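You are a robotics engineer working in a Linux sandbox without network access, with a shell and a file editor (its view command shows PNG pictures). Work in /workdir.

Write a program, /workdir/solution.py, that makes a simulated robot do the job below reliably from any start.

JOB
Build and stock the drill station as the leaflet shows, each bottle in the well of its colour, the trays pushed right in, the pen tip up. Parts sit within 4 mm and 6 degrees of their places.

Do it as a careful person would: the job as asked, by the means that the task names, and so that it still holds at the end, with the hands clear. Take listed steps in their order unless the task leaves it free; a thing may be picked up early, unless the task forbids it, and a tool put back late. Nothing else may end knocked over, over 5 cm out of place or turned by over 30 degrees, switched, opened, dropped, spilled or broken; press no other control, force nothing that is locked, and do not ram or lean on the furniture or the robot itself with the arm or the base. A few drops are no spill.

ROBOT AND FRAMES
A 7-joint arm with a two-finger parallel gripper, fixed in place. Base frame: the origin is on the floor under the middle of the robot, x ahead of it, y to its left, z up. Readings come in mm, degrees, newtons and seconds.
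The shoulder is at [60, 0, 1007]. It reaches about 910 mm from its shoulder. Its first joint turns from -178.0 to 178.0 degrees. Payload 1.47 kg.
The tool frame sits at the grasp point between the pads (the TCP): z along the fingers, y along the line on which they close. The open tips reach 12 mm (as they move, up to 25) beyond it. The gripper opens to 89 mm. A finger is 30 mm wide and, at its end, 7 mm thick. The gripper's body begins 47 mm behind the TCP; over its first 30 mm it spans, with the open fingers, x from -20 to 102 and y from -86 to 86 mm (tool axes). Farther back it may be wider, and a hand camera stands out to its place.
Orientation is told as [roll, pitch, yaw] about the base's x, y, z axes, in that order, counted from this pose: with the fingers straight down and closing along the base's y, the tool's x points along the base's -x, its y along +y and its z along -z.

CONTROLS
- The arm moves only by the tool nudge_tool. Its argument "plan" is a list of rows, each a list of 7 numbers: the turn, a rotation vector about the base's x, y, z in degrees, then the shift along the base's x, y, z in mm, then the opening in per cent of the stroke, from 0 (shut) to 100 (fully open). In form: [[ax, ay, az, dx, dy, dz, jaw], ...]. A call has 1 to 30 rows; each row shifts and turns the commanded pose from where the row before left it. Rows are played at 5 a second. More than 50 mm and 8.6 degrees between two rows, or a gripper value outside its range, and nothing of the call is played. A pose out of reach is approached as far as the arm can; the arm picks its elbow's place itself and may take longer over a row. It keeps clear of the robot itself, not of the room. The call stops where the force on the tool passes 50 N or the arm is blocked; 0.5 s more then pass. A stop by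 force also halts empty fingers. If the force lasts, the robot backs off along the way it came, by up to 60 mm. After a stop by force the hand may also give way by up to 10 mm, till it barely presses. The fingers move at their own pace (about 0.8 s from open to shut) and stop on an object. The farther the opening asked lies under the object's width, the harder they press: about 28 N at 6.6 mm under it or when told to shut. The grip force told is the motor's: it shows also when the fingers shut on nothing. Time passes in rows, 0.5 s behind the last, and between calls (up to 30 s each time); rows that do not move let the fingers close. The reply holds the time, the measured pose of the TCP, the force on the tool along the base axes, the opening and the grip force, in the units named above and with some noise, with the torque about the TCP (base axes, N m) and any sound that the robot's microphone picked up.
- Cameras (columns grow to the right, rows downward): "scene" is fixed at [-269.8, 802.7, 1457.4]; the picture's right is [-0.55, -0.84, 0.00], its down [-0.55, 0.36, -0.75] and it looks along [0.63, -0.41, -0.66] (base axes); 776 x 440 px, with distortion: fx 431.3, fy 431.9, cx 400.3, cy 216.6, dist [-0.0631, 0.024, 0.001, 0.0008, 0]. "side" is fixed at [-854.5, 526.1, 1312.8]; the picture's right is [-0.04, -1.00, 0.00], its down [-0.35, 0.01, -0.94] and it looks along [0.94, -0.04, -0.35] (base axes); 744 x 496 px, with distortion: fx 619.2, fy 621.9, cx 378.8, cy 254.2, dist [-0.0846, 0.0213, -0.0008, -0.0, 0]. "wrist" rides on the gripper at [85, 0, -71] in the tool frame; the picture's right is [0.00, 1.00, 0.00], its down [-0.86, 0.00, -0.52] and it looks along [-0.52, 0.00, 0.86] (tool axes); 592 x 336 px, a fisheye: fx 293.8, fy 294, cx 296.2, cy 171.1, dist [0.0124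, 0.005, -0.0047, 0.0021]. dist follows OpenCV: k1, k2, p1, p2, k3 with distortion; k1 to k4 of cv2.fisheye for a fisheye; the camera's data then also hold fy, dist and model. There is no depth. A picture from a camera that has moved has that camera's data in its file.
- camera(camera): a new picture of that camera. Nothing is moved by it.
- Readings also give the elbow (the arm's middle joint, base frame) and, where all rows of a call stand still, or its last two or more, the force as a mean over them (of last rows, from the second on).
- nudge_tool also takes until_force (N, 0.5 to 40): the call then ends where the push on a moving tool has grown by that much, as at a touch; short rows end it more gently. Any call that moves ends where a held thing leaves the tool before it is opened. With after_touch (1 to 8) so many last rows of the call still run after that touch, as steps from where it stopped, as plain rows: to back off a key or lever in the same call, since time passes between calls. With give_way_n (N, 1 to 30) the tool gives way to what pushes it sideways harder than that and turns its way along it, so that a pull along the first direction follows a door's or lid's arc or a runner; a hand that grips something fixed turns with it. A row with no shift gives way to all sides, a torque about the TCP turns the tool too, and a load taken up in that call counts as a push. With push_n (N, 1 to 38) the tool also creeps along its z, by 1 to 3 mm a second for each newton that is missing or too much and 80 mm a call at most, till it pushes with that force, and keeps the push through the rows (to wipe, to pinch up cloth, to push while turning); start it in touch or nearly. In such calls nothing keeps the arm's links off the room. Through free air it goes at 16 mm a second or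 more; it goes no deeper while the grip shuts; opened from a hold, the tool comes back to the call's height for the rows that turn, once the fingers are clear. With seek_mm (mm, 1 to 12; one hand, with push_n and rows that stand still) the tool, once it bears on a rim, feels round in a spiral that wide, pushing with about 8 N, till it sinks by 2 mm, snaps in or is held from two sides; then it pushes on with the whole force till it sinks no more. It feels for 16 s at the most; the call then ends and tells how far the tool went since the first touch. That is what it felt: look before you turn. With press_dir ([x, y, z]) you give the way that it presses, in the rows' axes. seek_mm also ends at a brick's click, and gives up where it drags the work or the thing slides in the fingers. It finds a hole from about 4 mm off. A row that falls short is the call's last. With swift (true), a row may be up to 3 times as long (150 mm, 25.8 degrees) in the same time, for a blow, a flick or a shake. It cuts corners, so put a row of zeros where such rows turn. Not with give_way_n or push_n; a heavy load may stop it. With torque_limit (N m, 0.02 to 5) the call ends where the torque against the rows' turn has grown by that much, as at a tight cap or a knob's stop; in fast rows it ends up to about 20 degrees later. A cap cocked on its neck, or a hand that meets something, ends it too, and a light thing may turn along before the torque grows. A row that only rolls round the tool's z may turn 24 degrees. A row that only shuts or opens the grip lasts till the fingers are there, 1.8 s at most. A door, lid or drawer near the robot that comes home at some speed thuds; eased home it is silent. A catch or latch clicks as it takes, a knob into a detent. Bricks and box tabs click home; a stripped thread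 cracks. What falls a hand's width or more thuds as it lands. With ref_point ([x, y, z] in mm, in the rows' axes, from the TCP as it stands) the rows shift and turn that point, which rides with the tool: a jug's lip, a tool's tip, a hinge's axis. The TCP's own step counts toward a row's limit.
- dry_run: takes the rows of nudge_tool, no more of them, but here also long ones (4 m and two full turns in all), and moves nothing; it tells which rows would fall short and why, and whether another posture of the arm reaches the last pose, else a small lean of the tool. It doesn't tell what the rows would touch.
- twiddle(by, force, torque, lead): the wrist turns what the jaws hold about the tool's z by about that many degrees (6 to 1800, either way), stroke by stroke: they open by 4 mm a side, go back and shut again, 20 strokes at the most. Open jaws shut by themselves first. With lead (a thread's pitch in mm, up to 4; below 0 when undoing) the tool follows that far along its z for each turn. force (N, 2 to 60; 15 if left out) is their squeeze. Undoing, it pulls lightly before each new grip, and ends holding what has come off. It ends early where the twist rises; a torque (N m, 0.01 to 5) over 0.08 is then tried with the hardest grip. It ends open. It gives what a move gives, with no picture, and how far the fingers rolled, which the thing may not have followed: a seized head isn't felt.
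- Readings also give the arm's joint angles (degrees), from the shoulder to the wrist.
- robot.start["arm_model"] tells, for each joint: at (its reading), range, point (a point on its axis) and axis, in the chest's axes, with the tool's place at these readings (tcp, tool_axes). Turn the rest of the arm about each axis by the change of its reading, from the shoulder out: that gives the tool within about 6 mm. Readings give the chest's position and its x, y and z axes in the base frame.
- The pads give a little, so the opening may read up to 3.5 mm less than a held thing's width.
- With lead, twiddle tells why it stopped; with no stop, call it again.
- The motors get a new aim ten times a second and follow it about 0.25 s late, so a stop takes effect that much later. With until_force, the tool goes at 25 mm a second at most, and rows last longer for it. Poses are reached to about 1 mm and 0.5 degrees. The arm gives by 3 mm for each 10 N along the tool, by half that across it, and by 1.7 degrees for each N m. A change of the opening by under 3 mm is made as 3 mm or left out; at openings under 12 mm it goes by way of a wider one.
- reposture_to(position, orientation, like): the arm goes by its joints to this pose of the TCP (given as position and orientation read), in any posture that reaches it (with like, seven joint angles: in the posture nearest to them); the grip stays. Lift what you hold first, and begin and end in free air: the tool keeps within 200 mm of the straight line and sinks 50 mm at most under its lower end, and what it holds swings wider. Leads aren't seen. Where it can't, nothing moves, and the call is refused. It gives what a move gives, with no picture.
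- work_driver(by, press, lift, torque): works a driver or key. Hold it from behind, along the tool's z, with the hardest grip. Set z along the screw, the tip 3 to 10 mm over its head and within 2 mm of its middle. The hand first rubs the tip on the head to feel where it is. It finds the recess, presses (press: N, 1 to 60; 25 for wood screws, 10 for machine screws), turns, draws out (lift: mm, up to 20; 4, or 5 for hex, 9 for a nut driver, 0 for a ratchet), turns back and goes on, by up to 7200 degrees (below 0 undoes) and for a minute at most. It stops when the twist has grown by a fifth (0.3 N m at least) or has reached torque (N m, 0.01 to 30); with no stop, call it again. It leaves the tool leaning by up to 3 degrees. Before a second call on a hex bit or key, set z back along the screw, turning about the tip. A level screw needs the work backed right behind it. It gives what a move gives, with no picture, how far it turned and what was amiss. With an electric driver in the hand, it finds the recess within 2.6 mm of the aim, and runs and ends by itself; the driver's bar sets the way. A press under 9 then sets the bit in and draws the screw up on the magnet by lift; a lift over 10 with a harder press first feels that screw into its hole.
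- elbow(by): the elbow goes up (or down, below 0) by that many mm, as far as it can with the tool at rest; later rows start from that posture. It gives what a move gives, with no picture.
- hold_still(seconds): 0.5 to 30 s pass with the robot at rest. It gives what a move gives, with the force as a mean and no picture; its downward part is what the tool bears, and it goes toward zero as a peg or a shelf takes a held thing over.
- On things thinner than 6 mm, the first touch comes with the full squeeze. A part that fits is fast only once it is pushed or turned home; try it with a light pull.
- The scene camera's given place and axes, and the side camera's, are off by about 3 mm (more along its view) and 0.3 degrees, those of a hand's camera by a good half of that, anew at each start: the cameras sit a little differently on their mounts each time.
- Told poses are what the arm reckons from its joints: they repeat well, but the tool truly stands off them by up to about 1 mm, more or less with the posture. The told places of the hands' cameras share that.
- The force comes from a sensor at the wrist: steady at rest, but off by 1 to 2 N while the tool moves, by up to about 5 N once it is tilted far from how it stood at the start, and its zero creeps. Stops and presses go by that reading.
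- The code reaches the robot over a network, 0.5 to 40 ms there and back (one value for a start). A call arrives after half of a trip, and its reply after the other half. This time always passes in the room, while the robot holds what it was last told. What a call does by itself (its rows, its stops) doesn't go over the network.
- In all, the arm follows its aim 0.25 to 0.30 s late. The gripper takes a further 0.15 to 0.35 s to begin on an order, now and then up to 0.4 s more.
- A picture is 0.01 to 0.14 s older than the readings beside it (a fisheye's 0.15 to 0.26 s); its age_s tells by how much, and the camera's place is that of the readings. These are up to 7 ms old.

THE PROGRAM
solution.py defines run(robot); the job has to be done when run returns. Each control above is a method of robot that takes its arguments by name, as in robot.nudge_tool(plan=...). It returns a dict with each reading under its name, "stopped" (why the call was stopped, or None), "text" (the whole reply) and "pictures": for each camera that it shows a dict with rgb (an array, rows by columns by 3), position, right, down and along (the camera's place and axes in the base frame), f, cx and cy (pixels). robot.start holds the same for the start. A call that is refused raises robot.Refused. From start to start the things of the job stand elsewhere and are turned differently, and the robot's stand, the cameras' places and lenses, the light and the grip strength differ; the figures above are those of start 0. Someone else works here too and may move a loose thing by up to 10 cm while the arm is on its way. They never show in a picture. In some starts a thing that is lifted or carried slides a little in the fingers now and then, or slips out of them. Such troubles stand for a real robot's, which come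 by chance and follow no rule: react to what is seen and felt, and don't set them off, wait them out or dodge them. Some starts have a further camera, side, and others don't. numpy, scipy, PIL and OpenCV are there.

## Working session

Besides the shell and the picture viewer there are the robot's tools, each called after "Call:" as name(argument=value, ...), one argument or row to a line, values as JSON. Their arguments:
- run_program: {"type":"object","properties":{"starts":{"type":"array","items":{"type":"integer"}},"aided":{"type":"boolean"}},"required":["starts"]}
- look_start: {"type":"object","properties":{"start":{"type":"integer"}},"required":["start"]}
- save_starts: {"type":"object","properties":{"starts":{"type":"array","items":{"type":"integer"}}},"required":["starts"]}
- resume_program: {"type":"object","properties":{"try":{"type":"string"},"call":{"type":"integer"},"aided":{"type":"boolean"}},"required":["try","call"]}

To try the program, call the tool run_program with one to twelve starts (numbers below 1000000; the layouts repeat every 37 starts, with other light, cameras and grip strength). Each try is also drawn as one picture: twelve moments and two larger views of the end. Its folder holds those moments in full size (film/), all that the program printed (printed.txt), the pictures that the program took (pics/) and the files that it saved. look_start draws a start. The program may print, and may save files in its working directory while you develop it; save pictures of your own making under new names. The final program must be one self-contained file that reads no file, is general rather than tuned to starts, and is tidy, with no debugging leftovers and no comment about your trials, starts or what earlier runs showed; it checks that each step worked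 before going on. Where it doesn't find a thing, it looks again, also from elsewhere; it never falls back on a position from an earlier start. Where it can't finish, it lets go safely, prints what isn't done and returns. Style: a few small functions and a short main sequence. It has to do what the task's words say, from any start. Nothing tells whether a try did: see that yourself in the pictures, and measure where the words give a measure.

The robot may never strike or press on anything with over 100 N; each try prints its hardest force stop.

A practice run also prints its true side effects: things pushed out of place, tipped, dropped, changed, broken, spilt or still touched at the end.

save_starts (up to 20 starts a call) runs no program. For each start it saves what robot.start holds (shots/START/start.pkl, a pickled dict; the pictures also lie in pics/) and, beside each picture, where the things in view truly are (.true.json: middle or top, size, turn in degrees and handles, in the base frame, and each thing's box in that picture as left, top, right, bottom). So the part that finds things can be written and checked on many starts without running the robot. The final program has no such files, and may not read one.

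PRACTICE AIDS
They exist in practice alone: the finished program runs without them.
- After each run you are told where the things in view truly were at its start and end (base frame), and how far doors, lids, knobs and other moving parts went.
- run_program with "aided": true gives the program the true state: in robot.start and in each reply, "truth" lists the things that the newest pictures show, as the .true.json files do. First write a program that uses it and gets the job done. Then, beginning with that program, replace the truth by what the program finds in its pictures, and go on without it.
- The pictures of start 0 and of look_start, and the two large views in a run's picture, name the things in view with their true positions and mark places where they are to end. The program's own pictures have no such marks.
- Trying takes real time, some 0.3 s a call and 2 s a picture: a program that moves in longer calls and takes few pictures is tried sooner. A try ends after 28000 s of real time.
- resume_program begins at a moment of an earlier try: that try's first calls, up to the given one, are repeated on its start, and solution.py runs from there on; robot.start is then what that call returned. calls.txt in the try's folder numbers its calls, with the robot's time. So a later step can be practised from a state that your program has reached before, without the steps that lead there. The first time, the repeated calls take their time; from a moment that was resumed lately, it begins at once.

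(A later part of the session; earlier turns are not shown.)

```bash
cd /workdir; cat src/c_see.py
```

```text
# ---------------------------------------------------------------- seeing

# hue, how far it may stray, least and most saturation
COLOURS = {"red": (0, 9, 0.4, 1), "orange": (23, 7, 0.5, 1), "yellow": (52, 14, 0.42, 1), "green": (128, 20, 0.2, 1),
           "teal": (177, 18, 0.15, 1), "blue": (227, 18, 0.22, 1), "purple": (280, 20, 0.2, 1),
           "pink": (339, 20, 0.17, 0.56), "wood": (36, 12, 0.2, 1), "wax": (6, 11, 0.3, 1)}
BLURS = (3, 3, 2, 2, 1.5, 1.5, 1, 1)


class View:
    """One picture with its camera."""

    def __init__(self, picture, hand=()):
        self.lens, self.hand = picture, list(hand)
        self.rgb = cv2.GaussianBlur(picture["rgb"].astype(np.float32), (0, 0), 0.7)
        self.tones = 150 * np.log(self.rgb + 50)     # edges in the shade count as much as those in the light
        self.told = shift(*picture["position"])
        self.told[:3, :3] = np.transpose([picture[axis] for axis in ("right", "down", "along")])
        self.correct(np.eye(4), np.ones(3))

    def correct(self, mount, balance):
        """Takes in how the camera truly sits on its mount, and its colour cast."""
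        self.pose, self.balance, self.likeness = self.told @ mount, balance, {}

    def project(self, points, pose=None):
        x, y, z = np.moveaxis(carry(inv(self.pose if pose is None else pose), points), -1, 0)
        k, radius = self.lens["dist"], np.hypot(x, y) + 1e-9
        if self.lens["model"] == "fisheye":
            off = np.arctan2(radius, z)
            scale = off * np.polyval([*k[::-1], 1], off ** 2) / radius
        else:
            z = np.maximum(z, radius / 2)
            scale = np.polyval([k[4], k[1], k[0], 1], (radius / z) ** 2) / z
        return np.stack([self.lens["f"] * x * scale + self.lens["cx"],
                         self.lens["fy"] * y * scale + self.lens["cy"]], -1)

    def contains(self, pixels):
        margin = np.minimum(pixels, np.array(self.rgb.shape[1::-1]) - 1 - pixels)
        return (margin.min(-1) > 3) & (margin.sum(-1) > 30)

    @cached_property
    def edges(self):
        """The picture's edges, their directions as doubled angles, blurred less and less."""
        slope = (cv2.Sobel(self.tones, -1, 1, 0) + 1j * cv2.Sobel(self.tones, -1, 0, 1)) / 8
        field = (slope ** 2).sum(2) / ((abs(slope) ** 2).sum(2) + 100)
        return [cv2.GaussianBlur(np.float32(np.dstack([field.real, field.imag])), (0, 0), blur) for blur in BLURS]

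    def colour(self, name):
        """How well each pixel has the colour, from 0 to 1."""
        if name not in self.likeness:
            hue, saturation, value = cv2.split(cv2.cvtColor(self.rgb * np.float32(self.balance), cv2.COLOR_RGB2HSV))
            if name == "dark":
                match = np.clip((95 - value) / 30, 0, 1)
            elif name == "white":
                match = np.clip((value - 110) / 40, 0, 1) * np.clip((0.25 - saturation) / 0.1, 0, 1)
            else:
                middle, stray, least, most = COLOURS[name]
                stray = stray * np.clip(60 / (value + 1), 1, 2.5)       # hues are unsure in the shade
                match = (np.clip(2.5 - 2 * abs((hue - middle + 180) % 360 - 180) / stray, 0, 1)
                         * np.clip(np.minimum(saturation - least, most - saturation) / 0.1 + 0.5, 0, 1))
            self.likeness[name] = match
        return self.likeness[name]


def sample(image, pixels):
    pixels = np.float32(pixels)
    return cv2.remap(image, pixels[..., 0], pixels[..., 1], cv2.INTER_LINEAR, borderMode=cv2.BORDER_REPLICATE)


def hidden(eye, points, solids):
    """Which points have one of the (solid, pose) between them and the eye."""
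    rays, found = unit(points - eye), np.zeros(len(points), bool)
    for solid, pose in solids:
        near = norm(np.cross(rays, carry(pose, solid.centre) - eye), axis=1) < solid.radius
        if near.any():
            into = inv(pose)
            found[near] |= solid.crossing(carry(into, eye), carry(into, points[near])) < 1
    return found


def outline(part, pose, eye):
    """Points on the outlines that the part shows to the eye: place, tangent and which piece."""
    eye, pieces = carry(inv(pose), eye), part.solids + part.marks
    rows = []
    for index, piece in enumerate(pieces):
        chosen = piece.showing(eye, pose[2, :3]) & (piece.plain > 0)
        points, tangents = piece.points[chosen], piece.tangents[chosen]
        shown = piece.window.crossing(eye, points) < 1 if piece.window else np.ones(len(points), bool)
        for solid in part.solids[bool(piece.window):]:
            merges = solid is not piece and solid.colour and (solid.colour, solid.plain) == (piece.colour, piece.plain)
            shown &= solid.crossing(eye, points) >= (np.inf if merges else 1)
        rows.append(np.c_[points, tangents, np.full(len(points), index)][shown])
    rows = np.vstack(rows)
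    return rows[:, :3], rows[:, 3:6], rows[:, 6].astype(int)


class Trace:
    """A part's outline in one view, matched to the edges found within reach (pixels) of it."""

    def __init__(self, view, part, pose, scene, reach):
        eye, self.view, self.pieces = view.pose[:3, 3], view, part.solids + part.marks
        points, tangents, index = outline(part, pose, eye)
        pixels = view.project(carry(pose, points))
        keep = view.contains(pixels)
        keep[keep] = ~hidden(eye, carry(pose, points[keep]), view.hand + scene)
        self.points, self.index, self.pixels = points[keep], index[keep], pixels[keep]
        along = unit(view.project(carry(pose, self.points + 0.1 * tangents[keep])) - self.pixels)
        centres = view.project(carry(pose, np.array([piece.centre for piece in self.pieces])))
        across = along[:, ::-1] * [-1, 1]
        self.outward = across * np.sign(((self.pixels - centres[self.index]) * across).sum(1, keepdims=True))
        self.grain = np.maximum(0.6 * view.lens["f"] / norm(carry(pose, self.points) - eye, axis=1), 1)
        self.plain = np.array([piece.plain for piece in self.pieces])[self.index]
        self.offset, self.strength = self.search(along, reach) if keep.any() else (np.zeros(0),) * 2
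        self.weight = self.strength * self.plain

    def search(self, along, reach):
        steps = np.arange(-reach - 1, reach + 1.1, 0.5)
        outward, along = (way[:, None] * self.grain[:, None, None] for way in (self.outward, along))
        line = self.pixels[:, None] + steps[:, None] * outward
        left, right = (sample(self.view.tones, line + side * along) for side in (-0.7, 0.7))
        across = norm((left + right)[:, 2:] - (left + right)[:, :-2], axis=2) / 2
        askew = norm(left - right, axis=2)[:, 1:-1] / 1.4
        before, middle, after = across[:, :-2], across[:, 1:-1], across[:, 2:]
        peak = (middle >= before) & (middle > after) & (middle > 3) & (askew[:, 1:-1] < 0.6 * middle)
        merit = peak * np.sqrt(middle) * np.exp(-0.5 * (steps[2:-2] / reach) ** 2)
        best = np.arange(len(merit)), merit.argmax(1)
        bend = np.minimum(before[best] - 2 * middle[best] + after[best], -1e-6)
        fine = np.clip((before[best] - after[best]) / bend / 4, -0.25, 0.25)
        return steps[2:-2][best[1]] + fine, peak[best] * np.minimum(middle[best] / 10, 1)

    def errors(self, pose, camera=None):
        moved = self.view.project(carry(pose, self.points), camera) - self.pixels
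        return (moved * self.outward).sum(1) / self.grain - self.offset

    def support(self):
        """For each point, from 0 to 1: an edge lies right there, with the right colour inside."""
        support = np.sqrt(self.strength) * np.clip(2 - abs(self.offset) / 0.7, 0, 1)
        inside = (self.pixels - 1.8 * self.grain[:, None] * self.outward)[None]
        for index in set(self.index):
            if self.pieces[index].colour:
                match = sample(self.view.colour(self.pieces[index].colour), inside)[0]
                support = np.where(self.index == index, support * (0.2 + 0.8 * match), support)
        return support


first_of, score_of = itemgetter(0), itemgetter(1)


def robust_step(errors, weight, values, spread, scale):
    """One robust least-squares step on values that are expected within spread of zero."""
    now = errors(values)
    slopes = np.transpose([(errors(values + 0.01 * step) - now) / 0.01 for step in np.eye(len(values))])
    prior, change = (2 / np.array(spread)) ** 2, np.zeros(len(values))
    for _ in range(6):
        trust = weight / (1 + ((now + slopes @ change) / scale) ** 2)
        change = -np.linalg.solve(slopes.T @ (trust[:, None] * slopes) + np.diag(prior),
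                                  slopes.T @ (trust * now) + prior * values)
    return values + change


def fit(part, guess, views, scene, spread, pivot=None, reaches=(5, 3, 2, 1.5)):
    """Draws the part's outline onto the pictures' edges; returns the pose and how well it agrees.

    spread tells how far it may shift along and turn about the pivot's axes.
    """
    pivot = shift(*carry(guess, part.middle)) if pivot is None else pivot
    relative, values = inv(pivot) @ guess, np.zeros(6)

    def errors(step):
        pose = pivot @ twist(step) @ relative
        return np.concatenate([trace.errors(pose) for trace in traces])

    for reach in reaches:
        traces = [Trace(view, part, pivot @ twist(values) @ relative, scene, reach) for view in views]
        weight = np.concatenate([trace.weight for trace in traces])
        values = robust_step(errors, weight, values, spread, reach / 4)
    pose = pivot @ twist(values) @ relative
    return pose, agreement(part, pose, views, scene)


def grope(part, guess, views, scene):
    """Betters a rough guess by trying many poses round it, in a cloud that closes in on the best."""
    pivot, random = shift(*carry(guess, part.middle)), np.random.default_rng(0)
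    traces = [trace for view in views if len((trace := Trace(view, part, guess, scene, 1)).points)]
    middle, spread = np.zeros(6), np.diag([6, 6, 6, 8, 8, 8]) ** 2
    for stage in range(len(BLURS)):
        steps = random.multivariate_normal(middle, spread, 500)
        turns, merits = Rotation.from_rotvec(steps[:, 3:], degrees=True).as_matrix(), np.zeros(len(steps))
        for trace in traces:
            every = slice(None, None, 1 + len(trace.points) // 70)
            points = carry(inv(pivot) @ guess, trace.points[every]) @ turns.transpose(0, 2, 1) + steps[:, None, :3]
            found = sample(trace.view.edges[stage], trace.view.project(carry(pivot, points))) @ [1, -1j]
            merits += (found * (trace.outward[every] @ [1, 1j]) ** 2).real @ trace.plain[every]
        best = steps[np.argsort(-merits)[:25]]
        middle, spread = best.mean(0), 1.3 * np.cov(best.T)
    return pivot @ twist(middle) @ inv(pivot) @ guess


def best_fit(part, guesses, views, scene, spread, enough):
    """The best fit from several guesses, which are tried till one agrees well enough."""
    best = None, -1.0
    for guess in guesses:
        best = max(best, fit(part, guess, views, scene, spread), key=score_of)
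        if best[1] > enough:
            break
    return best


def around(pose, radius):
    return [pose] + [pose @ shift(x, y) for x, y in circle(radius, count=6)]


def settle(part, guess, views, scene, spread, margin, reaches=(5, 3, 2, 1.5)):
    """Fits a part at rest: level, unless it agrees better by a margin when it is let lie askew."""
    level = fit(part, guess, views, scene, (*spread, 0.01, 0.01, 15), reaches=reaches)
    askew = fit(part, level[0], views, scene, (10, 10, 10, 15, 15, 15), reaches=reaches)
    return askew if askew[1] > level[1] + margin and 3 < angle(askew[0][2, :3], level[0][2, :3]) < 25 else level


def agreement(part, pose, views, scene):
    traces = [Trace(view, part, pose, scene, 1.5) for view in views]
    return sum(trace.support() @ trace.plain for trace in traces) / max(sum(trace.plain.sum() for trace in traces), 20)


def silhouette(view, solids, grow):
    mask = np.zeros(view.rgb.shape[:2], np.uint8)
    for solid, pose in solids:
        cv2.fillConvexPoly(mask, cv2.convexHull(np.int32(view.project(carry(pose, solid.probes)).round())), 1)
    return cv2.dilate(mask, None, iterations=grow) > 0


def overspill(part, pose, view):
    """How much of the part's colour shows just outside its outline, from 0 to 1."""
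    solids, colour = part.placed(pose), part.solids[0].colour
    fringe = silhouette(view, solids, 7) & ~silhouette(view, solids, 2) & ~silhouette(view, view.hand, 6)
    return view.colour(colour)[fringe].mean() if colour and fringe.any() else 0.0


def evidence(views, points, colours):
    """Edge directions (as doubled angles) and colours that the views show on a level grid."""
    edges, seen = np.zeros(points.shape[:2], np.complex64), np.zeros(points.shape[:2], np.float32)
    tints = {colour: np.zeros_like(seen) for colour in colours}
    for view in views:
        pixels, eye = view.project(points), view.pose[:3, 3]
        coarse = points[::4, ::4]
        covered = hidden(eye, coarse.reshape(-1, 3), view.hand).reshape(coarse.shape[:2])
        covered = cv2.resize(np.float32(covered), seen.shape[::-1]) > 0
        weight = np.float32((view.contains(pixels) & ~covered) * unit(eye - points)[..., 2].clip(0) ** 2)
        image = cv2.GaussianBlur(sample(view.rgb, pixels), (0, 0), 0.6)
        slope = (cv2.Sobel(image, -1, 1, 0) + 1j * cv2.Sobel(image, -1, 0, 1)) / 8
        edges += weight * (slope ** 2).sum(2) / ((abs(slope) ** 2).sum(2) + 60)
        for colour in colours:
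            tints[colour] += weight * sample(view.colour(colour), pixels)
        seen += weight
    return edges / (seen + 0.3), {colour: tint / (seen + 0.3) for colour, tint in tints.items()}


def candidates(part, rest, views, area, size, cell):
    """Poses of a resting part within a level area (its frame and half sizes), the likeliest first."""
    pieces, rest = part.solids + part.marks, shift(*-carry(rest, part.middle)[:2]) @ rest
    points, tangents, index = outline(part, rest, np.array([0, 0, 1e5]))
    every = slice(None, None, 1 + len(points) // 120)
    points, tangents, index = carry(rest, points[every]), tangents[every] @ rest[:3, :3].T, index[every]
    places, normals = points[:, :2] @ [1, 1j], tangents[:, :2] @ [1j, -1]
    inward = carry(rest, np.array([pieces[i].centre for i in index]))[:, :2] @ [1, 1j] - places
    normals = -normals * np.sign((normals * inward.conj()).real)
    rim = int(abs(places).max() / cell) + 4
    xs, ys = (cell * np.arange(-int(half / cell) - rim, int(half / cell) + rim + 1) for half in size)
    levels = points[:, 2].max() - 4 * cell * np.round((points[:, 2].max() - points[:, 2]) / (4 * cell))
    colours = {piece.colour for piece in pieces} - {None, "wood", "dark"}
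    maps = {z: evidence(views, carry(area, np.dstack(np.broadcast_arrays(xs, ys[:, None], z))), colours)
            for z in set(levels)}

    def window(image, at):
        column, row = rim + round(at.real / cell), rim + round(at.imag / cell)
        return image[row:row + len(ys) - 2 * rim, column:column + len(xs) - 2 * rim]

    period = part.period if abs(rest[2, 2]) > 0.99 else 360
    best = heading = np.zeros((len(ys) - 2 * rim, len(xs) - 2 * rim), np.float32)
    for yaw in np.arange(0, max(period, 1), np.degrees(1.6 / rim)):
        spin, score = np.exp(1j * np.radians(yaw)), np.zeros_like(best)
        for at, normal, z, i in zip(places * spin, normals * spin, levels, index):
            edges, tints = maps[z]
            score += (window(edges, at) * np.complex64(normal.conj() ** 2)).real
            if pieces[i].colour in tints:
                tint = tints[pieces[i].colour]
                score += window(tint, at - 1.5 * cell * normal) - 0.7 * window(tint, at + 2.5 * cell * normal)
        heading, best = np.where(score > best, yaw, heading), np.maximum(score, best)
    rows, columns = np.nonzero((best == cv2.dilate(best, np.ones((5, 5)))) & (best > 0))
    order = np.argsort(-best[rows, columns])[:40]
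    return [area @ shift(xs[rim + c], ys[rim + r]) @ turn(z=heading[r, c]) @ rest
            for r, c in zip(rows[order], columns[order])]


def calibrate(base, views):
    """Measures the base's pose, and the hand camera's seat on its mount, from several views of the base."""
    start, values, traces = base.pose, np.zeros(12), []
    for view in views:
        pose, _ = best_fit(base, around(start, 6) + around(start, 12)[1:], [view], [], (20, 20, 10, 1, 1, 3), 0.85)
        traces.append(Trace(view, base, pose, [], 1.5))

    def errors(step):
        pose, mount = start @ twist(step[:6]), twist(step[6:])
        return np.concatenate([trace.errors(pose, trace.view.told @ mount) for trace in traces])

    weight = np.concatenate([trace.weight for trace in traces])
    for scale in (8, 4, 2):
        values = robust_step(errors, weight, values, [30, 30, 30, 0.01, 0.01, 30] + [3] * 3 + [0.17] * 3, scale)
    return start @ twist(values[:6]), twist(values[6:])


def colour_cast(base, views):
    """The gains that turn the base's plain middle grey."""
    spots = carry(base.pose, np.c_[circle(18, 0, TOWER_Y), np.zeros(24)])
    grey = np.mean([sample(view.rgb, view.project(spots)[None])[0] for view in views], (0, 1))
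    return grey.mean() / grey
```

```bash
cd /workdir; cat src/d_arm.py
```

```text
# ---------------------------------------------------------------- the arm

STROKE = 89.0
CAMERA = np.array([85.0, 0.0, -71.0])
GAZE = unit(np.array([-0.4, 0.0, 0.92]))    # the middle of what the fingers leave free of the picture
LINK = box(span(96), span(96), span(96))
MARGINS = (9, 9, 9, 2, 9, 9, 9)             # how far each joint is to keep from the ends of its range


@lru_cache(maxsize=None)
def hand_solids(opening):
    """The fingers (six solids), the gripper's body, the camera and the wrist in the tool frame."""
    pad, tip = opening / 2, tip_reach(opening)
    profiles = [[(0, 0), (7, 0), (7, -10), (0, -10)], [(0, -10), (7, -10), (13, -16), (13, -36), (0, -36)],
                [(0, -36), (14, -36), (48, -62), (48, -76), (0, -76)]]
    fingers = [Solid([(x, side * (pad + y), tip + z) for y, z in profile for x in span(30)])
               for profile in profiles for side in (-1, 1)]
    body = Solid([(x * half, y, z) for half, z in ((25, -44), (40, -100), (43, -250))
                  for x, y in product((-1, 1), span(100))])
    camera = Solid(carry(shift(96, 0, -82) @ turn(y=-31), box(span(44), span(46), span(44)).corners))
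    return fingers + [body, box((-60, -30), span(40), (-125, -73)), box((24, 90), span(36), (-105, -60)), camera]


def hand_at(tool, opening):
    return [(solid, tool) for solid in hand_solids(round(min(max(opening, 0), STROKE)))]


class Arm:
    """The robot's controls, its last readings and its kinematics."""

    def __init__(self, robot):
        model, chest = robot.start["arm_model"], np.array(robot.start["chest position"])
        self.robot, self.jaw = robot, STROKE
        self.zero, self.limits = np.array(model["at"]), np.array(model["range"])
        self.pivots, self.axes = np.array(model["point"]) + chest, unit(np.array(model["axis"]))
        self.end = shift(*(model["tcp"] + chest))
        self.end[:3, :3] = Rotation.from_matrix(np.transpose(model["tool_axes"])).as_matrix()
        self.shoulder = self.pivots[1]
        self.note(robot.start)

    def note(self, reply, aim=None):
        """Takes in a reply; aim is the pose that the call was to end at."""
        self.tool = shift(*reply["position"])
        self.tool[:3, :3] = Rotation.from_euler("xyz", reply["orientation"], degrees=True).as_matrix() @ DOWN[:3, :3]
        self.joints, self.opening = np.array(reply["joint angles"]), reply["gripper_width"]
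        stopped = reply.get("stopped")
        arrived = aim is not None and not stopped and norm(aim[:3, 3] - self.tool[:3, 3]) < 8
        self.aim = aim if arrived else self.tool
        return stopped

    def forward(self, joints):
        """The tool's pose, and a point on each joint's axis and its direction."""
        moved, pivots, axes = np.eye(4), [], []
        for pivot, axis, degrees in zip(self.pivots, self.axes, joints - self.zero):
            pivots.append(carry(moved, pivot))
            axes.append(moved[:3, :3] @ axis)
            link = turn(*axis * degrees)
            link[:3, 3] = pivot - link[:3, :3] @ pivot
            moved = moved @ link
        return moved @ self.end, np.array(pivots), np.array(axes)

    def bearing(self, point):
        return np.degrees(np.arctan2(*(point - self.shoulder)[1::-1]))

    def roll(self, tool):
        """About where the last joint stands at this pose when the elbow is up."""
        upright = turn(z=-self.bearing(tool[:3, 3])) @ tool
        return -np.degrees(np.arctan2(upright[1, 0] + upright[0, 1], upright[0, 0] - upright[1, 1]))

    def postures(self, tool):
        """First guesses for solve: the elbow up with the wrist straight, or flipped over either way."""
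        roll = self.roll(tool)
        wrists = [(0, 55, roll)] + [(flip, -30, (roll - flip + 180) % 360 - 180) for flip in (140, -140)]
        wrists += [(0, 55, -np.sign(roll) * 170)] * bool(abs(roll) > 160)
        return [np.array([self.bearing(tool[:3, 3]), 15, 0, 110, *wrist]) for wrist in wrists]

    def within_reach(self, tool):
        return norm(carry(tool, np.array([0, 0, -247])) - self.shoulder) < 715

    def follow(self, tools, joints):
        """The postures in which the arm passes through these poses, or None."""
        track = [joints]
        for tool in tools:
            track.append(self.solve(tool, track[-1]))
            if track[-1] is None:
                return None
        return track[1:]

    def solve(self, tool, joints):
        """Joint angles for a pose near the given ones, well within the arm's ranges and reach, or None."""
        low, high = self.limits.T
        for count in range(40):
            now, pivots, axes = self.forward(joints)
            offset, rotation = difference(now, tool)
            error = np.r_[offset / 300, np.radians(rotation)]
            slopes = np.vstack([np.cross(axes, now[:3, 3] - pivots).T / 300, axes.T])
            relief = np.radians(np.clip(joints, low + 32, high - 32) - joints) * (count < 25)
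            step = relief + slopes.T @ np.linalg.solve(slopes @ slopes.T + 1e-4 * np.eye(6), error - slopes @ relief)
            if abs(error).max() < 1e-3 and abs(step).max() < 0.01:
                if abs(joints[0] - self.bearing(pivots[5])) > 90:       # the same posture with the shoulder turned round
                    joints = np.r_[joints[0] % 360 - 180, -joints[1], joints[2] % 360 - 180, joints[3:]]
                easy = norm(pivots[5] - self.shoulder) < 640 and pivots[3, 2] > self.shoulder[2]
                return joints if easy and (np.minimum(joints - low, high - joints) > MARGINS).all() else None
            joints = joints + np.degrees(step) * min(1, 0.4 / abs(step).max())
        return None

    def strain(self, joints):
        """A cost that grows as the arm nears the ends of its ranges and of its reach, or stretches its wrist."""
        slack = np.minimum(joints - self.limits[:, 0], self.limits[:, 1] - joints)
        reach = norm(self.forward(joints)[1][5] - self.shoulder)
        shortfalls = np.r_[45 - slack, reach - 590, 18 - abs(joints[5])]
        return shortfalls.clip(0).sum() / 10 + abs(joints[4]) / 100

    def links(self, joints):
        pivots = self.forward(joints)[1]
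        return [(LINK, shift(*(pivots[5] + share * (pivots[3] - pivots[5])))) for share in (0, 0.3)]

    def swing(self, joints, tool=None, halvings=4):
        """Goes by the joints to a posture. A step that the robot refuses is made in halves, a short one straight."""
        tool = self.forward(joints)[0] if tool is None else tool
        orientation = Rotation.from_matrix((tool @ DOWN)[:3, :3]).as_euler("xyz", degrees=True)
        try:
            return self.note(self.robot.reposture_to(position=tool[:3, 3].tolist(), orientation=orientation.tolist(),
                                                     like=joints.tolist()), tool)
        except self.robot.Refused:
            if abs(joints - self.joints).max() < 12:
                return self.glide(tool)
            if not halvings:
                raise Barred("the robot finds no way to a posture") from None
            return self.swing((self.joints + joints) / 2, None, halvings - 1) or self.swing(joints, tool, halvings - 1)

    def nudge(self, count, aim, offset=(0, 0, 0), rotation=(0, 0, 0), **options):
        row = [*np.divide(rotation, count).tolist(), *np.divide(offset, count).tolist(), 100 * self.jaw / STROKE]
        return self.note(self.robot.nudge_tool(plan=[row] * count, **options), aim)

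    def glide(self, tool, stride=25.0, **options):
        """Goes straight to a pose, stride mm a row; tells why it stopped short, if it did."""
        offset, rotation = difference(self.aim, tool)
        count = min(int(max(norm(offset) / stride, norm(rotation) / 6)) + 1, 30)
        return self.nudge(count, tool, offset, rotation, **options)

    def advance(self, offset, stride=25.0, **options):
        return self.glide(shift(*offset) @ self.aim, stride, **options)

    def rest(self):
        """Waits till the arm stands still."""
        for _ in range(6):
            before = self.tool
            self.nudge(1, self.aim)
            if norm(self.tool[:3, 3] - before[:3, 3]) < 0.5:
                return

    def align(self, tool):
        """Goes to a pose and works off what the joints fall short of it."""
        self.glide(tool)
        if norm(self.tool[:3, 3] - tool[:3, 3]) > 1.5:
            self.rest()
        for _ in range(3):
            offset, rotation = difference(self.tool, self.aim)
            if norm(offset) > 0.6:
                self.nudge(1, self.aim, 0.7 * offset, 0.5 * rotation)

    def grip(self, opening):
        self.jaw = min(opening, STROKE)
        self.nudge(1, self.aim)
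```

```bash
cd /workdir; cat src/e_bench.py
```

```text
# ---------------------------------------------------------------- the bench: what is where

SURE, SEEN, CONFIRMED = 0.62, 0.42, 0.24    # the agreement that ends a search; counts as found; as still there
LOOSE_HEIGHT = 58.0                     # loose things stand no higher over the table
TABLE_DROP = 267.0                      # about how far the table lies under the shoulder
TABLE = box(span(2400), span(2400), (-200, 0))
WALLS = [box(span(200, end * 700), span(1600), (0, 800)) for end in (-1, 1)]     # the table may end at a wall
COLUMN = turned([(60, -600), (60, 60)])
UP = np.array([0.0, 0.0, 1.0])
# where on the table to look (from the base's middle), from how far, and the hand's spin and lean
SURVEY_LOOKS = (((-330, -30, 390, 0, 15), (-400, -40, 330, 70, 10), (340, -10, 400, 0, 15), (390, -40, 340, -70, 10),
                 (290, 50, 330, 0, 25)),
                ((-300, 60, 420, 40, 25), (-330, -130, 380, -30, 10), (330, -130, 380, 30, 10), (330, 80, 400, -40, 25)))
# the same from where a part was lost, with the half width of the area to search
SEARCH_LOOKS = ((150, ((0, 0, 300, 80, 0), (0, 0, 320, 0, 35), (0, 0, 300, -80, 0))),
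                (250, ((0, 100, 380, 0, 35), (0, -100, 380, 0, 0))),
                (420, ((-230, 0, 400, 0, 20), (230, 0, 400, 0, 20), (-230, 0, 350, 60, 5), (230, 0, 350, -60, 5))))


class Bench:
    """The arm, and what it knows of the things on the table."""

    def __init__(self, robot):
        self.arm, self.base, self.rack = Arm(robot), base_part(), rack_part()
        self.things, self.mount, self.balance = [self.base], np.eye(4), np.ones(3)
        self.held = self.hold = None    # the part in the fingers and its pose in the tool frame
        self.fitted = []                # the parts that are in their seats
        self.shunned = []               # the room that the wrist was bound for when the arm met something

    @property
    def table(self):
        return self.base.pose @ shift(z=-BASE_HEIGHT)

    def scene(self, *without):
        return [piece for thing in self.things if thing.pose is not None and thing not in without + (self.held,)
                for piece in thing.placed()]

    def obstacles(self, *without, headroom=0.0):
        square = self.table
        if self.rack.pose is not None:  # it stands squarer on the table than the base does
            square[:3, :3] = self.rack.pose[:3, :3]
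        room = [(TABLE, self.table @ shift(z=headroom)), (COLUMN, shift(*self.arm.shoulder))]
        return self.scene(*without) + room + [(wall, square) for wall in WALLS] + self.shunned

    def load(self, tool):
        return self.held.placed(tool @ self.hold) if self.held else []

    def snap(self):
        self.arm.rest()                 # the picture lags behind the arm
        picture = self.arm.robot.camera(camera="wrist")["pictures"]["wrist"]
        view = View(picture, hand_at(self.arm.tool, self.arm.opening)[:6])
        view.correct(self.mount, self.balance)
        return view

    def route(self, end):
        """Postures that lead to the end clear of everything, the arm raised no more than need be."""
        arm, obstacles = self.arm, self.obstacles(headroom=LOOSE_HEIGHT)

        def room(joints):
            tool = arm.forward(joints)[0]
            return clearance(hand_at(tool, arm.opening) + arm.links(joints) + self.load(tool), obstacles)

        def free(a, b):
            count = int(abs(b - a) @ [0.5, 0.5, 0.3, 0.4, 0.2, 0.2, 0.1]) + 3
            return all(room(joints) > margin for joints in np.linspace(a, b, count)[1:])

        def craned(joints, share):
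            crane = np.r_[arm.bearing(arm.forward(joints)[1][5]), -5, 0, 80, joints[4:]]
            return joints + share * (crane - joints)

        def lifted(joints, share):
            higher = arm.solve(shift(z=200 * share) @ arm.forward(joints)[0], joints)
            return craned(joints, share) if higher is None else higher

        def ways():
            yield []
            for share, raised in product((0.15, 0.3, 0.5, 0.75, 1), (lifted, craned)):
                yield [raised((start + end) / 2, share)]
                yield [raised(start, share), raised(end, share)]

        start = arm.joints
        margin = min(15, room(start) - 3, room(end) - 3)
        for way in ways():
            legs = list(zip([start] + way, way + [end]))
            if all(free(*leg) for leg in legs):
                return [joints for a, b in legs
                        for joints in np.linspace(a, b, 2 + int(abs(b - a)[[0, 4, 5]].max() / 75))[1:]]
        raise Barred("no free way")

    def swing(self, joints, tool=None):
        stopped = self.arm.swing(joints, tool)
        self.check_load(stopped)
        if stopped:
            self.shunned += self.arm.links(joints)[:1]
        self.check(stopped)

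    def travel(self, tool, joints):
        """Goes to a posture; where the way is barred, straight up first and straight down at the end."""
        arm = self.arm
        for lift in (0, 80, 160):
            high = shift(z=lift) @ tool
            end = arm.solve(high, joints) if lift else None
            try:
                for via in self.route(joints if end is None else end)[:-1]:
                    self.swing(via)
                if end is None:
                    return self.swing(joints, tool)
                self.swing(end, high)
                return self.check(arm.glide(tool))
            except Barred:
                self.check(arm.advance(80 * UP * (arm.tool[2, 3] < arm.shoulder[2] + 100)))
        self.shunned = []
        raise Setback("the arm finds no way")

    def check_load(self, stopped=None):
        if self.held and stopped:
            self.arm.grip(0)            # fingers that have lost their load take a moment to shut
        if self.held and self.arm.opening < 2.5:
            raise Setback(f"the {self.held.name} slipped out of the fingers")

    def check(self, stopped):
        """Raises if the load is gone or a move in free air was stopped."""
        self.check_load(stopped)
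        if stopped:
            raise Setback(f"a move was stopped: {stopped}")

    def look(self, point, distance, spin=0, lean=20):
        """Views of a point: one, or none if it is out of reach. Spin 0 has the base's length across the picture."""
        arm = self.arm
        bearing, heading = arm.bearing(point), np.degrees(np.arctan2(*self.base.pose[1::-1, 1]))
        for tilt in sorted(range(0, 56, 5), key=lambda tilt: abs(tilt - lean)):
            tool = turn(z=bearing) @ turn(y=-tilt) @ turn(z=heading - bearing + spin + 180) @ DOWN
            tool[:3, 3] = point - tool[:3, :3] @ (CAMERA + distance * GAZE)
            joints = arm.solve(tool, arm.postures(tool)[0])
            if joints is not None and clearance(hand_at(tool, STROKE) + arm.links(joints),
                                                self.obstacles(headroom=LOOSE_HEIGHT)) > 20:
                self.travel(tool, joints)
                if not self.held and arm.jaw < STROKE:
                    arm.grip(STROKE)
                return [self.snap()]
        return []

    def vacant(self, part, pose, *hollow):
        """Tells whether the other things leave the part room at this pose. It may reach into the base's hollows."""
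        sunk = any(solid.gap(carry(inv(at) @ pose, part.middle)[None]) < 0 for solid, at in self.scene(part)[:1])
        return not sunk and clearance(part.placed(pose), self.scene(part, self.base, *hollow)) > -2.5

    def credit(self, part, pose, views):
        """The most that a lost part's agreement counts for: it has to show twice, and to be possible."""
        local, middle = inv(self.base.pose) @ pose, carry(pose, part.middle)
        socketed = local[2, 2] > 0.97 and any(norm(local[:2, 3] - mark.centre[:2]) < 8 for mark in self.base.marks)
        if not socketed and clearance(part.placed(pose), self.base.placed()) < -4:
            return 0.0
        if sum(norm(middle - mirage) < 15 for mirage in part.mirages) > 1:
            return 0.0
        return sorted(agreement(part, pose, [view], self.scene(part)) for view in views)[-2:][0] + 0.2

    def likeliest(self, part, guesses, views, spread, *hollow):
        """The best fit from guesses that are off by up to spread, and how well it agrees."""
        scene, reaches = self.scene(part), (5, 3, 2, 1.5) if spread[0] < 25 else (10, 6, 4, 2)
        found = [settle(part, guess, views, scene, spread, 0.04, reaches) for guess in guesses]
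        found += [settle(part, part.end_for_end(pose), views, scene, spread, 0.04, reaches)
                  for pose, _ in sorted(found, key=score_of)[-2:]]
        found = [(pose, score if part.last_seen is None else min(score, self.credit(part, pose, views)))
                 for pose, score in found if score > SEEN and self.vacant(part, pose, *hollow)]
        return max(found + [(None, 0)], key=score_of)

    def guesses(self, part, rests, views, area, size, cell, count):
        for rest in rests:
            poses = candidates(part, rest, views, area, size, cell)
            yield from islice((pose for pose in poses if self.vacant(part, pose)), count)

    def grounded(self, part, pose, views):
        """The pose refitted at the height of the table or a mat, if it is about there."""
        height = carry(inv(self.table) @ pose, part.corners)[:, 2].min()
        above = min(height, height - MAT, key=abs)
        if above > 4:
            return pose
        return fit(part, shift(z=-above) @ pose, views, self.scene(part), (8, 8, 0.01, 0.01, 0.01, 5))[0]

    def search(self, part, views, area, size, cell=2.0):
        """Finds a part in the rack or within an area of the table; its pose is None if it is not seen there."""
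        slots = [] if self.rack.pose is None else [self.rack.pose @ shift(end * slot) @ turn(z=spin)
                                                   for slot in part.slots for end in (-1, 1) for spin in (0, 180)]
        slots = [slot for slot in slots if self.vacant(part, slot, self.rack)]
        pose, score = self.likeliest(part, slots, views, (10, 10, 0.5), self.rack)
        if score > SEEN:
            part.berth = part.pose = pose
            return True
        guesses = self.guesses(part, part.rests, views, area, size, cell, int(2 * cell))
        pose, score = self.likeliest(part, guesses, views, [5 * cell] * 3)
        if score < SURE and part.last_seen is not None and len(views) > 1:
            guesses = self.guesses(part, part.tumbles(), views, area, size, 3.0, 1)
            askew, better = max(self.likeliest(part, guesses, views, (25, 25, 25)),
                                self.likeliest(part, part.jolts(), views, (25, 25, 25), self.rack), key=score_of)
            if better > max(score, SEEN) + 0.08:
                pose, score = askew, better
        part.pose = None if score < SEEN else self.grounded(part, pose, views) if cell < 4 else pose
        return part.pose is not None


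def measure_base(bench):
    """Measures the base and the hand camera from close by; returns the views, or none if the base is not there."""
    base = bench.base
    views = [view for how in ((330, 0, 20), (270, 90, 0), (270, -90, 0), (260, 0, 0))
             for view in bench.look(base.pose[:3, 3], *how)]
    if len(views) < 2:
        return []
    base.pose, _ = fit(base, base.pose, views[:1], [], (30, 30, 10, 0.01, 0.01, 10), reaches=(12, 8, 5))
    base.pose, mount = calibrate(base, views)
    for view in views:
        view.correct(mount, np.ones(3))
    if agreement(base, base.pose, views, []) < 0.6:
        return []
    bench.mount, bench.balance = mount, colour_cast(base, views)
    for view in views:
        view.correct(bench.mount, bench.balance)
    return views


def find_base(bench, views):
    """Finds the base in these views or, failing that, by looking round; returns close views of it."""
    base, foot = bench.base, shift(*bench.arm.shoulder) @ shift(z=-TABLE_DROP)
    for bearing in (30, -10, 70, 30):
        if bench.search(base, views, foot @ shift(400), (450, 800), cell=4.0):
            close = measure_base(bench)
            if close:
                return close
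        base.pose = foot @ turn(z=bearing) @ shift(450, 0, BASE_HEIGHT) @ turn(z=-90)
        views = [view for view in views if view.hand] + bench.look(base.pose[:3, 3], 450)
    raise Setback("the base was not found")


def survey(bench, parts):
    """Finds the base, the leaflet behind it, and the rack and the parts on both sides of it."""
    first = [View(picture) for picture in bench.arm.robot.start["pictures"].values()]
    views, leaflet = find_base(bench, first), leaflet_part()
    fixed = [view for view in first if view.lens["model"] != "fisheye"]
    for view in fixed:
        view.correct(np.eye(4), colour_cast(bench.base, [view]))
    things = sorted([bench.rack] + parts, key=lambda thing: -thing.solids[0].radius)
    bench.things += [leaflet] + things
    bench.search(leaflet, fixed + views, bench.table @ shift(0, 280), (450, 200), cell=6.0)
    for looks in SURVEY_LOOKS:
        views += [view for x, y, *how in looks for view in bench.look(carry(bench.table, np.array([x, y, 0])), *how)]
        missing = [thing for thing in things if thing.pose is None]
        if all([bench.search(thing, views, bench.table @ shift(0, -40), (620, 240)) for thing in missing]):
            return


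def track_base(bench, views, lost=False):
    """Brings the base's pose, and that of all that stands in it, up to date; tells whether it was seen."""
    base, before = bench.base, bench.base.pose
    scene, guesses = bench.scene(base) + bench.load(bench.arm.tool), around(before, 6)
    if lost:
        scene, guesses = [], candidates(base, base.rests[0], views, bench.table, (130, 130), 3)[:6]
    pose, score = best_fit(base, guesses, views, scene, (4, 4, 0.3, 0.01, 0.01, 2), 0.6)
    if score > SEEN:
        for thing in bench.fitted + [base]:
            thing.pose = pose @ inv(before) @ thing.pose
    return score > SEEN


def look_round(bench, part, near):
    """Searches for a part near a point, and then further off."""
    views, area = [], shift(*near[:2] - bench.table[:2, 3]) @ bench.table
    for size, looks in SEARCH_LOOKS:
        views += [view for x, y, *how in looks for view in bench.look(carry(area, np.array([x, y, 0])), *how)]
        if views and bench.search(part, views, area, (size, min(size, 320))):
            return True
    return False


def find_again(bench, part):
    """Looks for a part whose place is not known; one that turns up far from where it was lost gets a closer look."""
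    near = bench.table[:3, 3] if part.last_seen is None else part.last_seen
    if not look_round(bench, part, near):
        print(f"the {part.name} was not found")
        return False
    found = carry(part.pose, part.middle)
    return norm((found - near)[:2]) < 110 or look_round(bench, part.lose(), found)
```

```bash
cd /workdir; cat src/f_plan.py
```

```text
# ---------------------------------------------------------------- choosing how to take a part

@dataclass(eq=False)
class Seat:
    """Where a part is to go, in the station's frame."""
    pose: np.ndarray
    depth: float                # how far it slides in
    way_out: tuple = (0, 0, 1)
    ride: float = 0.0           # how high over its seat it slides
    final: bool = True          # False where it is only set down

    def short_by(self, distance):
        """The shift, in the station's frame, of a part that still has so far to go."""
        return distance * np.array(self.way_out, float) + (0, 0, self.ride)


@dataclass(eq=False)
class Passage:
    """The hand's way between free air and a part: straight down from the hover, then along the lane."""
    tool: np.ndarray
    hover: np.ndarray
    postures: list              # (cost, joints at the hover), the easiest first
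    opening: float

    @property
    def rise(self):
        return self.hover[2, 3] - self.tool[2, 3]


class Plan:
    """A grip with its two passages; goal is the seat's pose, or one that is alike."""

    def __init__(self, grip, seat, taking, placing, goal):
        self.grip, self.seat, self.taking, self.placing, self.goal = grip, seat, taking, placing, goal
        self.cost, self.start, self.end = min(
            ((grip.cost + first + second + abs(start - end) @ [1, 1, 1, 1, 2, 1, 0.5] / 120, start, end)
             for (first, start), (second, end) in product(taking.postures, placing.postures)), key=first_of)


def lean(tool):
    return angle(tool[:3, 2], np.array([0, 0, -1]))


def alike(part, pose):
    """All poses in which the part looks as at this one."""
    return [pose @ turn(z=spin) for spin in range(0, 360, part.period or 15)]


class Planner:
    """Finds ways to move one part while all else stays where it is."""

    def __init__(self, bench, part):
        self.arm, self.part, self.station, self.known = bench.arm, part, bench.base.pose, {}
        self.scene, self.obstacles = bench.scene(part), bench.obstacles(part)
        self.roomy = self.scene + [(TABLE, bench.table @ shift(z=LOOSE_HEIGHT))]
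        self.berth_free = part.berth is not None and bench.vacant(part, part.berth, bench.rack)

    def passage(self, grip, pose, lane=(0, 0, 0), gaps=(8, 4.5)):
        """The way to the part at a pose with this grip, or None. The fingers stand off by the wider gap if they can."""
        key = (np.round(pose @ grip.tool, 2) + 0).tobytes(), grip.width, gaps
            self.known[key] = self.sweep(grip, pose, np.array(lane), gaps)

    def sweep(self, grip, pose, lane, gaps):
        arm, part, tool = self.arm, self.part, pose @ grip.tool
        if not arm.within_reach(tool):
            return None
        wide, narrow = (clearance(hand_at(tool, grip.width + 2 * gap), self.obstacles) for gap in gaps)
        gap, least = (gaps[0], wide) if wide > min(narrow, 4) - 0.5 else (gaps[1], narrow)
        steps = [share * lane for share in np.linspace(0, 1, 1 + int(norm(lane) / 20))[1:]]
        steps += [lane + (0, 0, height) for height in range(12, 220, 12)]
        tools, opening = [tool], grip.width + 2 * gap
        for step in steps:
            tools.insert(0, shift(*step) @ tool)
            hand = hand_at(tools[0], opening)
            least = min(least, clearance(hand, self.obstacles))
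            if least < 0.8:
                return None
            if step[2] > 40 and min(clearance(hand, self.roomy + part.placed(pose)),
                                    clearance(part.placed(shift(*step) @ pose), self.roomy)) > 22:
                break
        cost, postures = lean(tool) / 10 + max(5 - least, 0) + (gaps[0] - gap) / 2, []
        for guess in arm.postures(tool):
            track = arm.follow(tools[:-1:2] + [tool], guess)
            if track and min(clearance(arm.links(joints), self.obstacles) for joints in track) > 0:
                postures.append((cost + max(map(arm.strain, track)), track[0]))
        return Passage(tool, tools[0], sorted(postures, key=first_of), opening) if postures else None

    def promising(self, pairs):
        """Of (pose, grip) pairs, those with the hand from above, the easiest first."""
        def effort(pair):
            tool = pair[0] @ pair[1].tool
            return lean(tool) / 10 + abs(self.arm.roll(tool)) / 90 + pair[1].cost

        return sorted((pair for pair in pairs if lean(pair[0] @ pair[1].tool) < 58), key=effort)

    def way_in(self, grip, seat):
        """The best (passage, goal) that brings the part, held with this grip, into the seat, or None."""
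        lane = self.station[:3, :3] @ seat.short_by(seat.depth + 8) * (seat.ride > 0)
        found = [(self.passage(grip, self.station @ goal, lane, (5, 3)), goal)
                 for goal, _ in self.promising([(goal, grip) for goal in alike(self.part, seat.pose)])]
        return min(filter(first_of, found), key=lambda entry: entry[0].postures[0][0], default=None)

    def best(self, pose, seat, enough):
        """The best of the first few plans that move the part from a pose into a seat, or None."""
        plans = (Plan(grip, seat, taking, *placing)
                 for _, grip in self.promising([(pose, grip) for grip in self.part.grips])
                 if (taking := self.passage(grip, pose)) and (placing := self.way_in(grip, seat)))
        return min(islice(plans, enough), key=lambda plan: plan.cost, default=None)

    def spots(self, rest):
        """Free places before the base where the part could be set down, turned as in this pose."""
        rest = shift(z=-BASE_HEIGHT) @ self.part.resting(rest, MAT - 1 if rest[2, 2] > 0.99 else 0)
        yaws = sorted(range(-150, 181, 30), key=abs) if self.part.period or abs(rest[2, 2]) < 0.99 else [0]
        for y, yaw in product((-108, -135), yaws):
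            poses = [shift(x, y) @ turn(z=yaw) @ rest for x in (30, 0, 60, -30, 90, -60, 120)]
            rooms = [clearance(self.part.placed(self.station @ pose), self.scene) // 5 for pose in poses]
            if max(rooms) > 0:
                yield Seat(poses[np.argmax(rooms)], 0, final=False)

    def stopovers(self):
        """Where the part would rest no less upright than it did: in the rack, or on the table."""
        part = self.part
        if self.berth_free:
            yield Seat(inv(self.station) @ part.berth, TAB, final=False)
        for rest in part.rests[bool(part.slots):]:
            if rest[2, 2] > part.pose[2, 2] - 0.6:
                yield from self.spots(rest)

    def anywhere(self):
        return chain(self.stopovers(), self.spots(self.part.pose))

    def move(self, seat):
        """A plan that leads into the seat, to a stopover from which one does, or at least into the open; or None."""
        pose = self.part.pose
        direct = self.best(pose, seat, 6)
        if direct and direct.cost < 22:
            return direct
        choices = [(direct.cost, direct)] if direct else []
        for stopover in self.stopovers():
            onward = self.best(self.station @ stopover.pose, seat, 1)
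            first = onward and self.best(pose, stopover, 3)
            if first:
                risk = max(-100 - carry(stopover.pose, self.part.middle)[1], 0) / 10     # near the table's edge
                choices.append(((first.cost + onward.cost) / 2 + 10 + risk, first))
        if choices:
            return min(choices, key=first_of)[1]
        return next(filter(None, (self.best(pose, stopover, 3) for stopover in self.anywhere())), None)

    def onward(self, hold, seats):
        """A plan that brings the held part, as it now sits in the fingers, into one of the seats or sets it down."""
        arm = self.arm
        grip, here = Grip(inv(hold), arm.opening), Passage(arm.tool, arm.tool, [(0, arm.joints)], arm.opening)
        for seat in chain(seats, self.anywhere()):
            if placing := self.way_in(grip, seat):
                return Plan(grip, seat, here, *placing)
        raise Setback(f"the {self.part.name} cannot be put down as it is held")

    def rakes(self, way):
        """Poses of the shut hand for drawing the part this way, behind it or on its top: tool, bite, longest stroke."""
        part, corners = self.part, carry(self.part.pose, self.part.corners)
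        top = corners[corners[:, 2] > corners[:, 2].max() - 1.5].mean(0)
        foot = np.r_[carry(part.pose, part.middle / 4)[:2], corners[:, 2].min() + 2]    # near one end, so that it turns
        holds = [(foot, -way, -1.5, 120)]
        holds += [(top - trail * way, UP, 1.2, 40 if part.period else 2 * trail) for trail in (4, 10)]  # round things roll
        for (point, out, bite, longest), tilt, spin in product(holds, (0, 45), range(0, 360, 90)):
            tool = turn(z=self.arm.bearing(top)) @ turn(y=-tilt) @ turn(z=spin) @ DOWN
            tips = carry(tool, np.vstack([finger.corners for finger in hand_solids(0)[:2]]))
            tips = tips[tips[:, 2] < tips[:, 2].min() + 0.5]
            tool = shift(*point - tips[tips @ way < (tips @ way).min() + 3].mean(0)) @ tool
            while clearance(hand_at(tool, 0), part.placed()) < 2:
                tool = shift(*out) @ tool
            yield tool, bite, longest

    def raking(self):
        """The passage, bite and stroke by which the shut fingers best draw the part into the open and within reach."""
        part, choices = self.part, []
        if part.pose is part.berth:
            raise Setback(f"the fingers cannot get at the {part.name}")

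        def room(offset):
            return clearance(part.placed(shift(*offset) @ part.pose), self.scene)

        def merit(offset):
            distance = norm((carry(part.pose, part.middle) + offset - self.arm.shoulder)[:2])
            return min(room(offset), 15) - 0.2 * max(abs(distance - 450) - 100, 0)

        for way in (turn(z=heading)[:3, 0] for heading in range(0, 360, 30)):
            if merit(20 * way) > merit(0 * way) - 1:
                for tool, bite, longest in self.rakes(way):
                    passage = self.passage(Grip(inv(part.pose) @ tool, 0), part.pose, gaps=(0, 0))
                    for stroke in np.linspace(0, longest * way, 7)[1:] if passage else ():
                        hand = hand_at(shift(*stroke) @ tool, 0)
                        if min(room(stroke), clearance(hand, self.scene)) < min(room(0 * way) - 1, 3):
                            break
                        choices.append((merit(stroke) - bite - passage.postures[0][0] / 10, passage, bite, stroke))
        if not choices:
            raise Setback(f"the fingers cannot get at the {part.name}")
        return max(choices, key=first_of)[1:]
```

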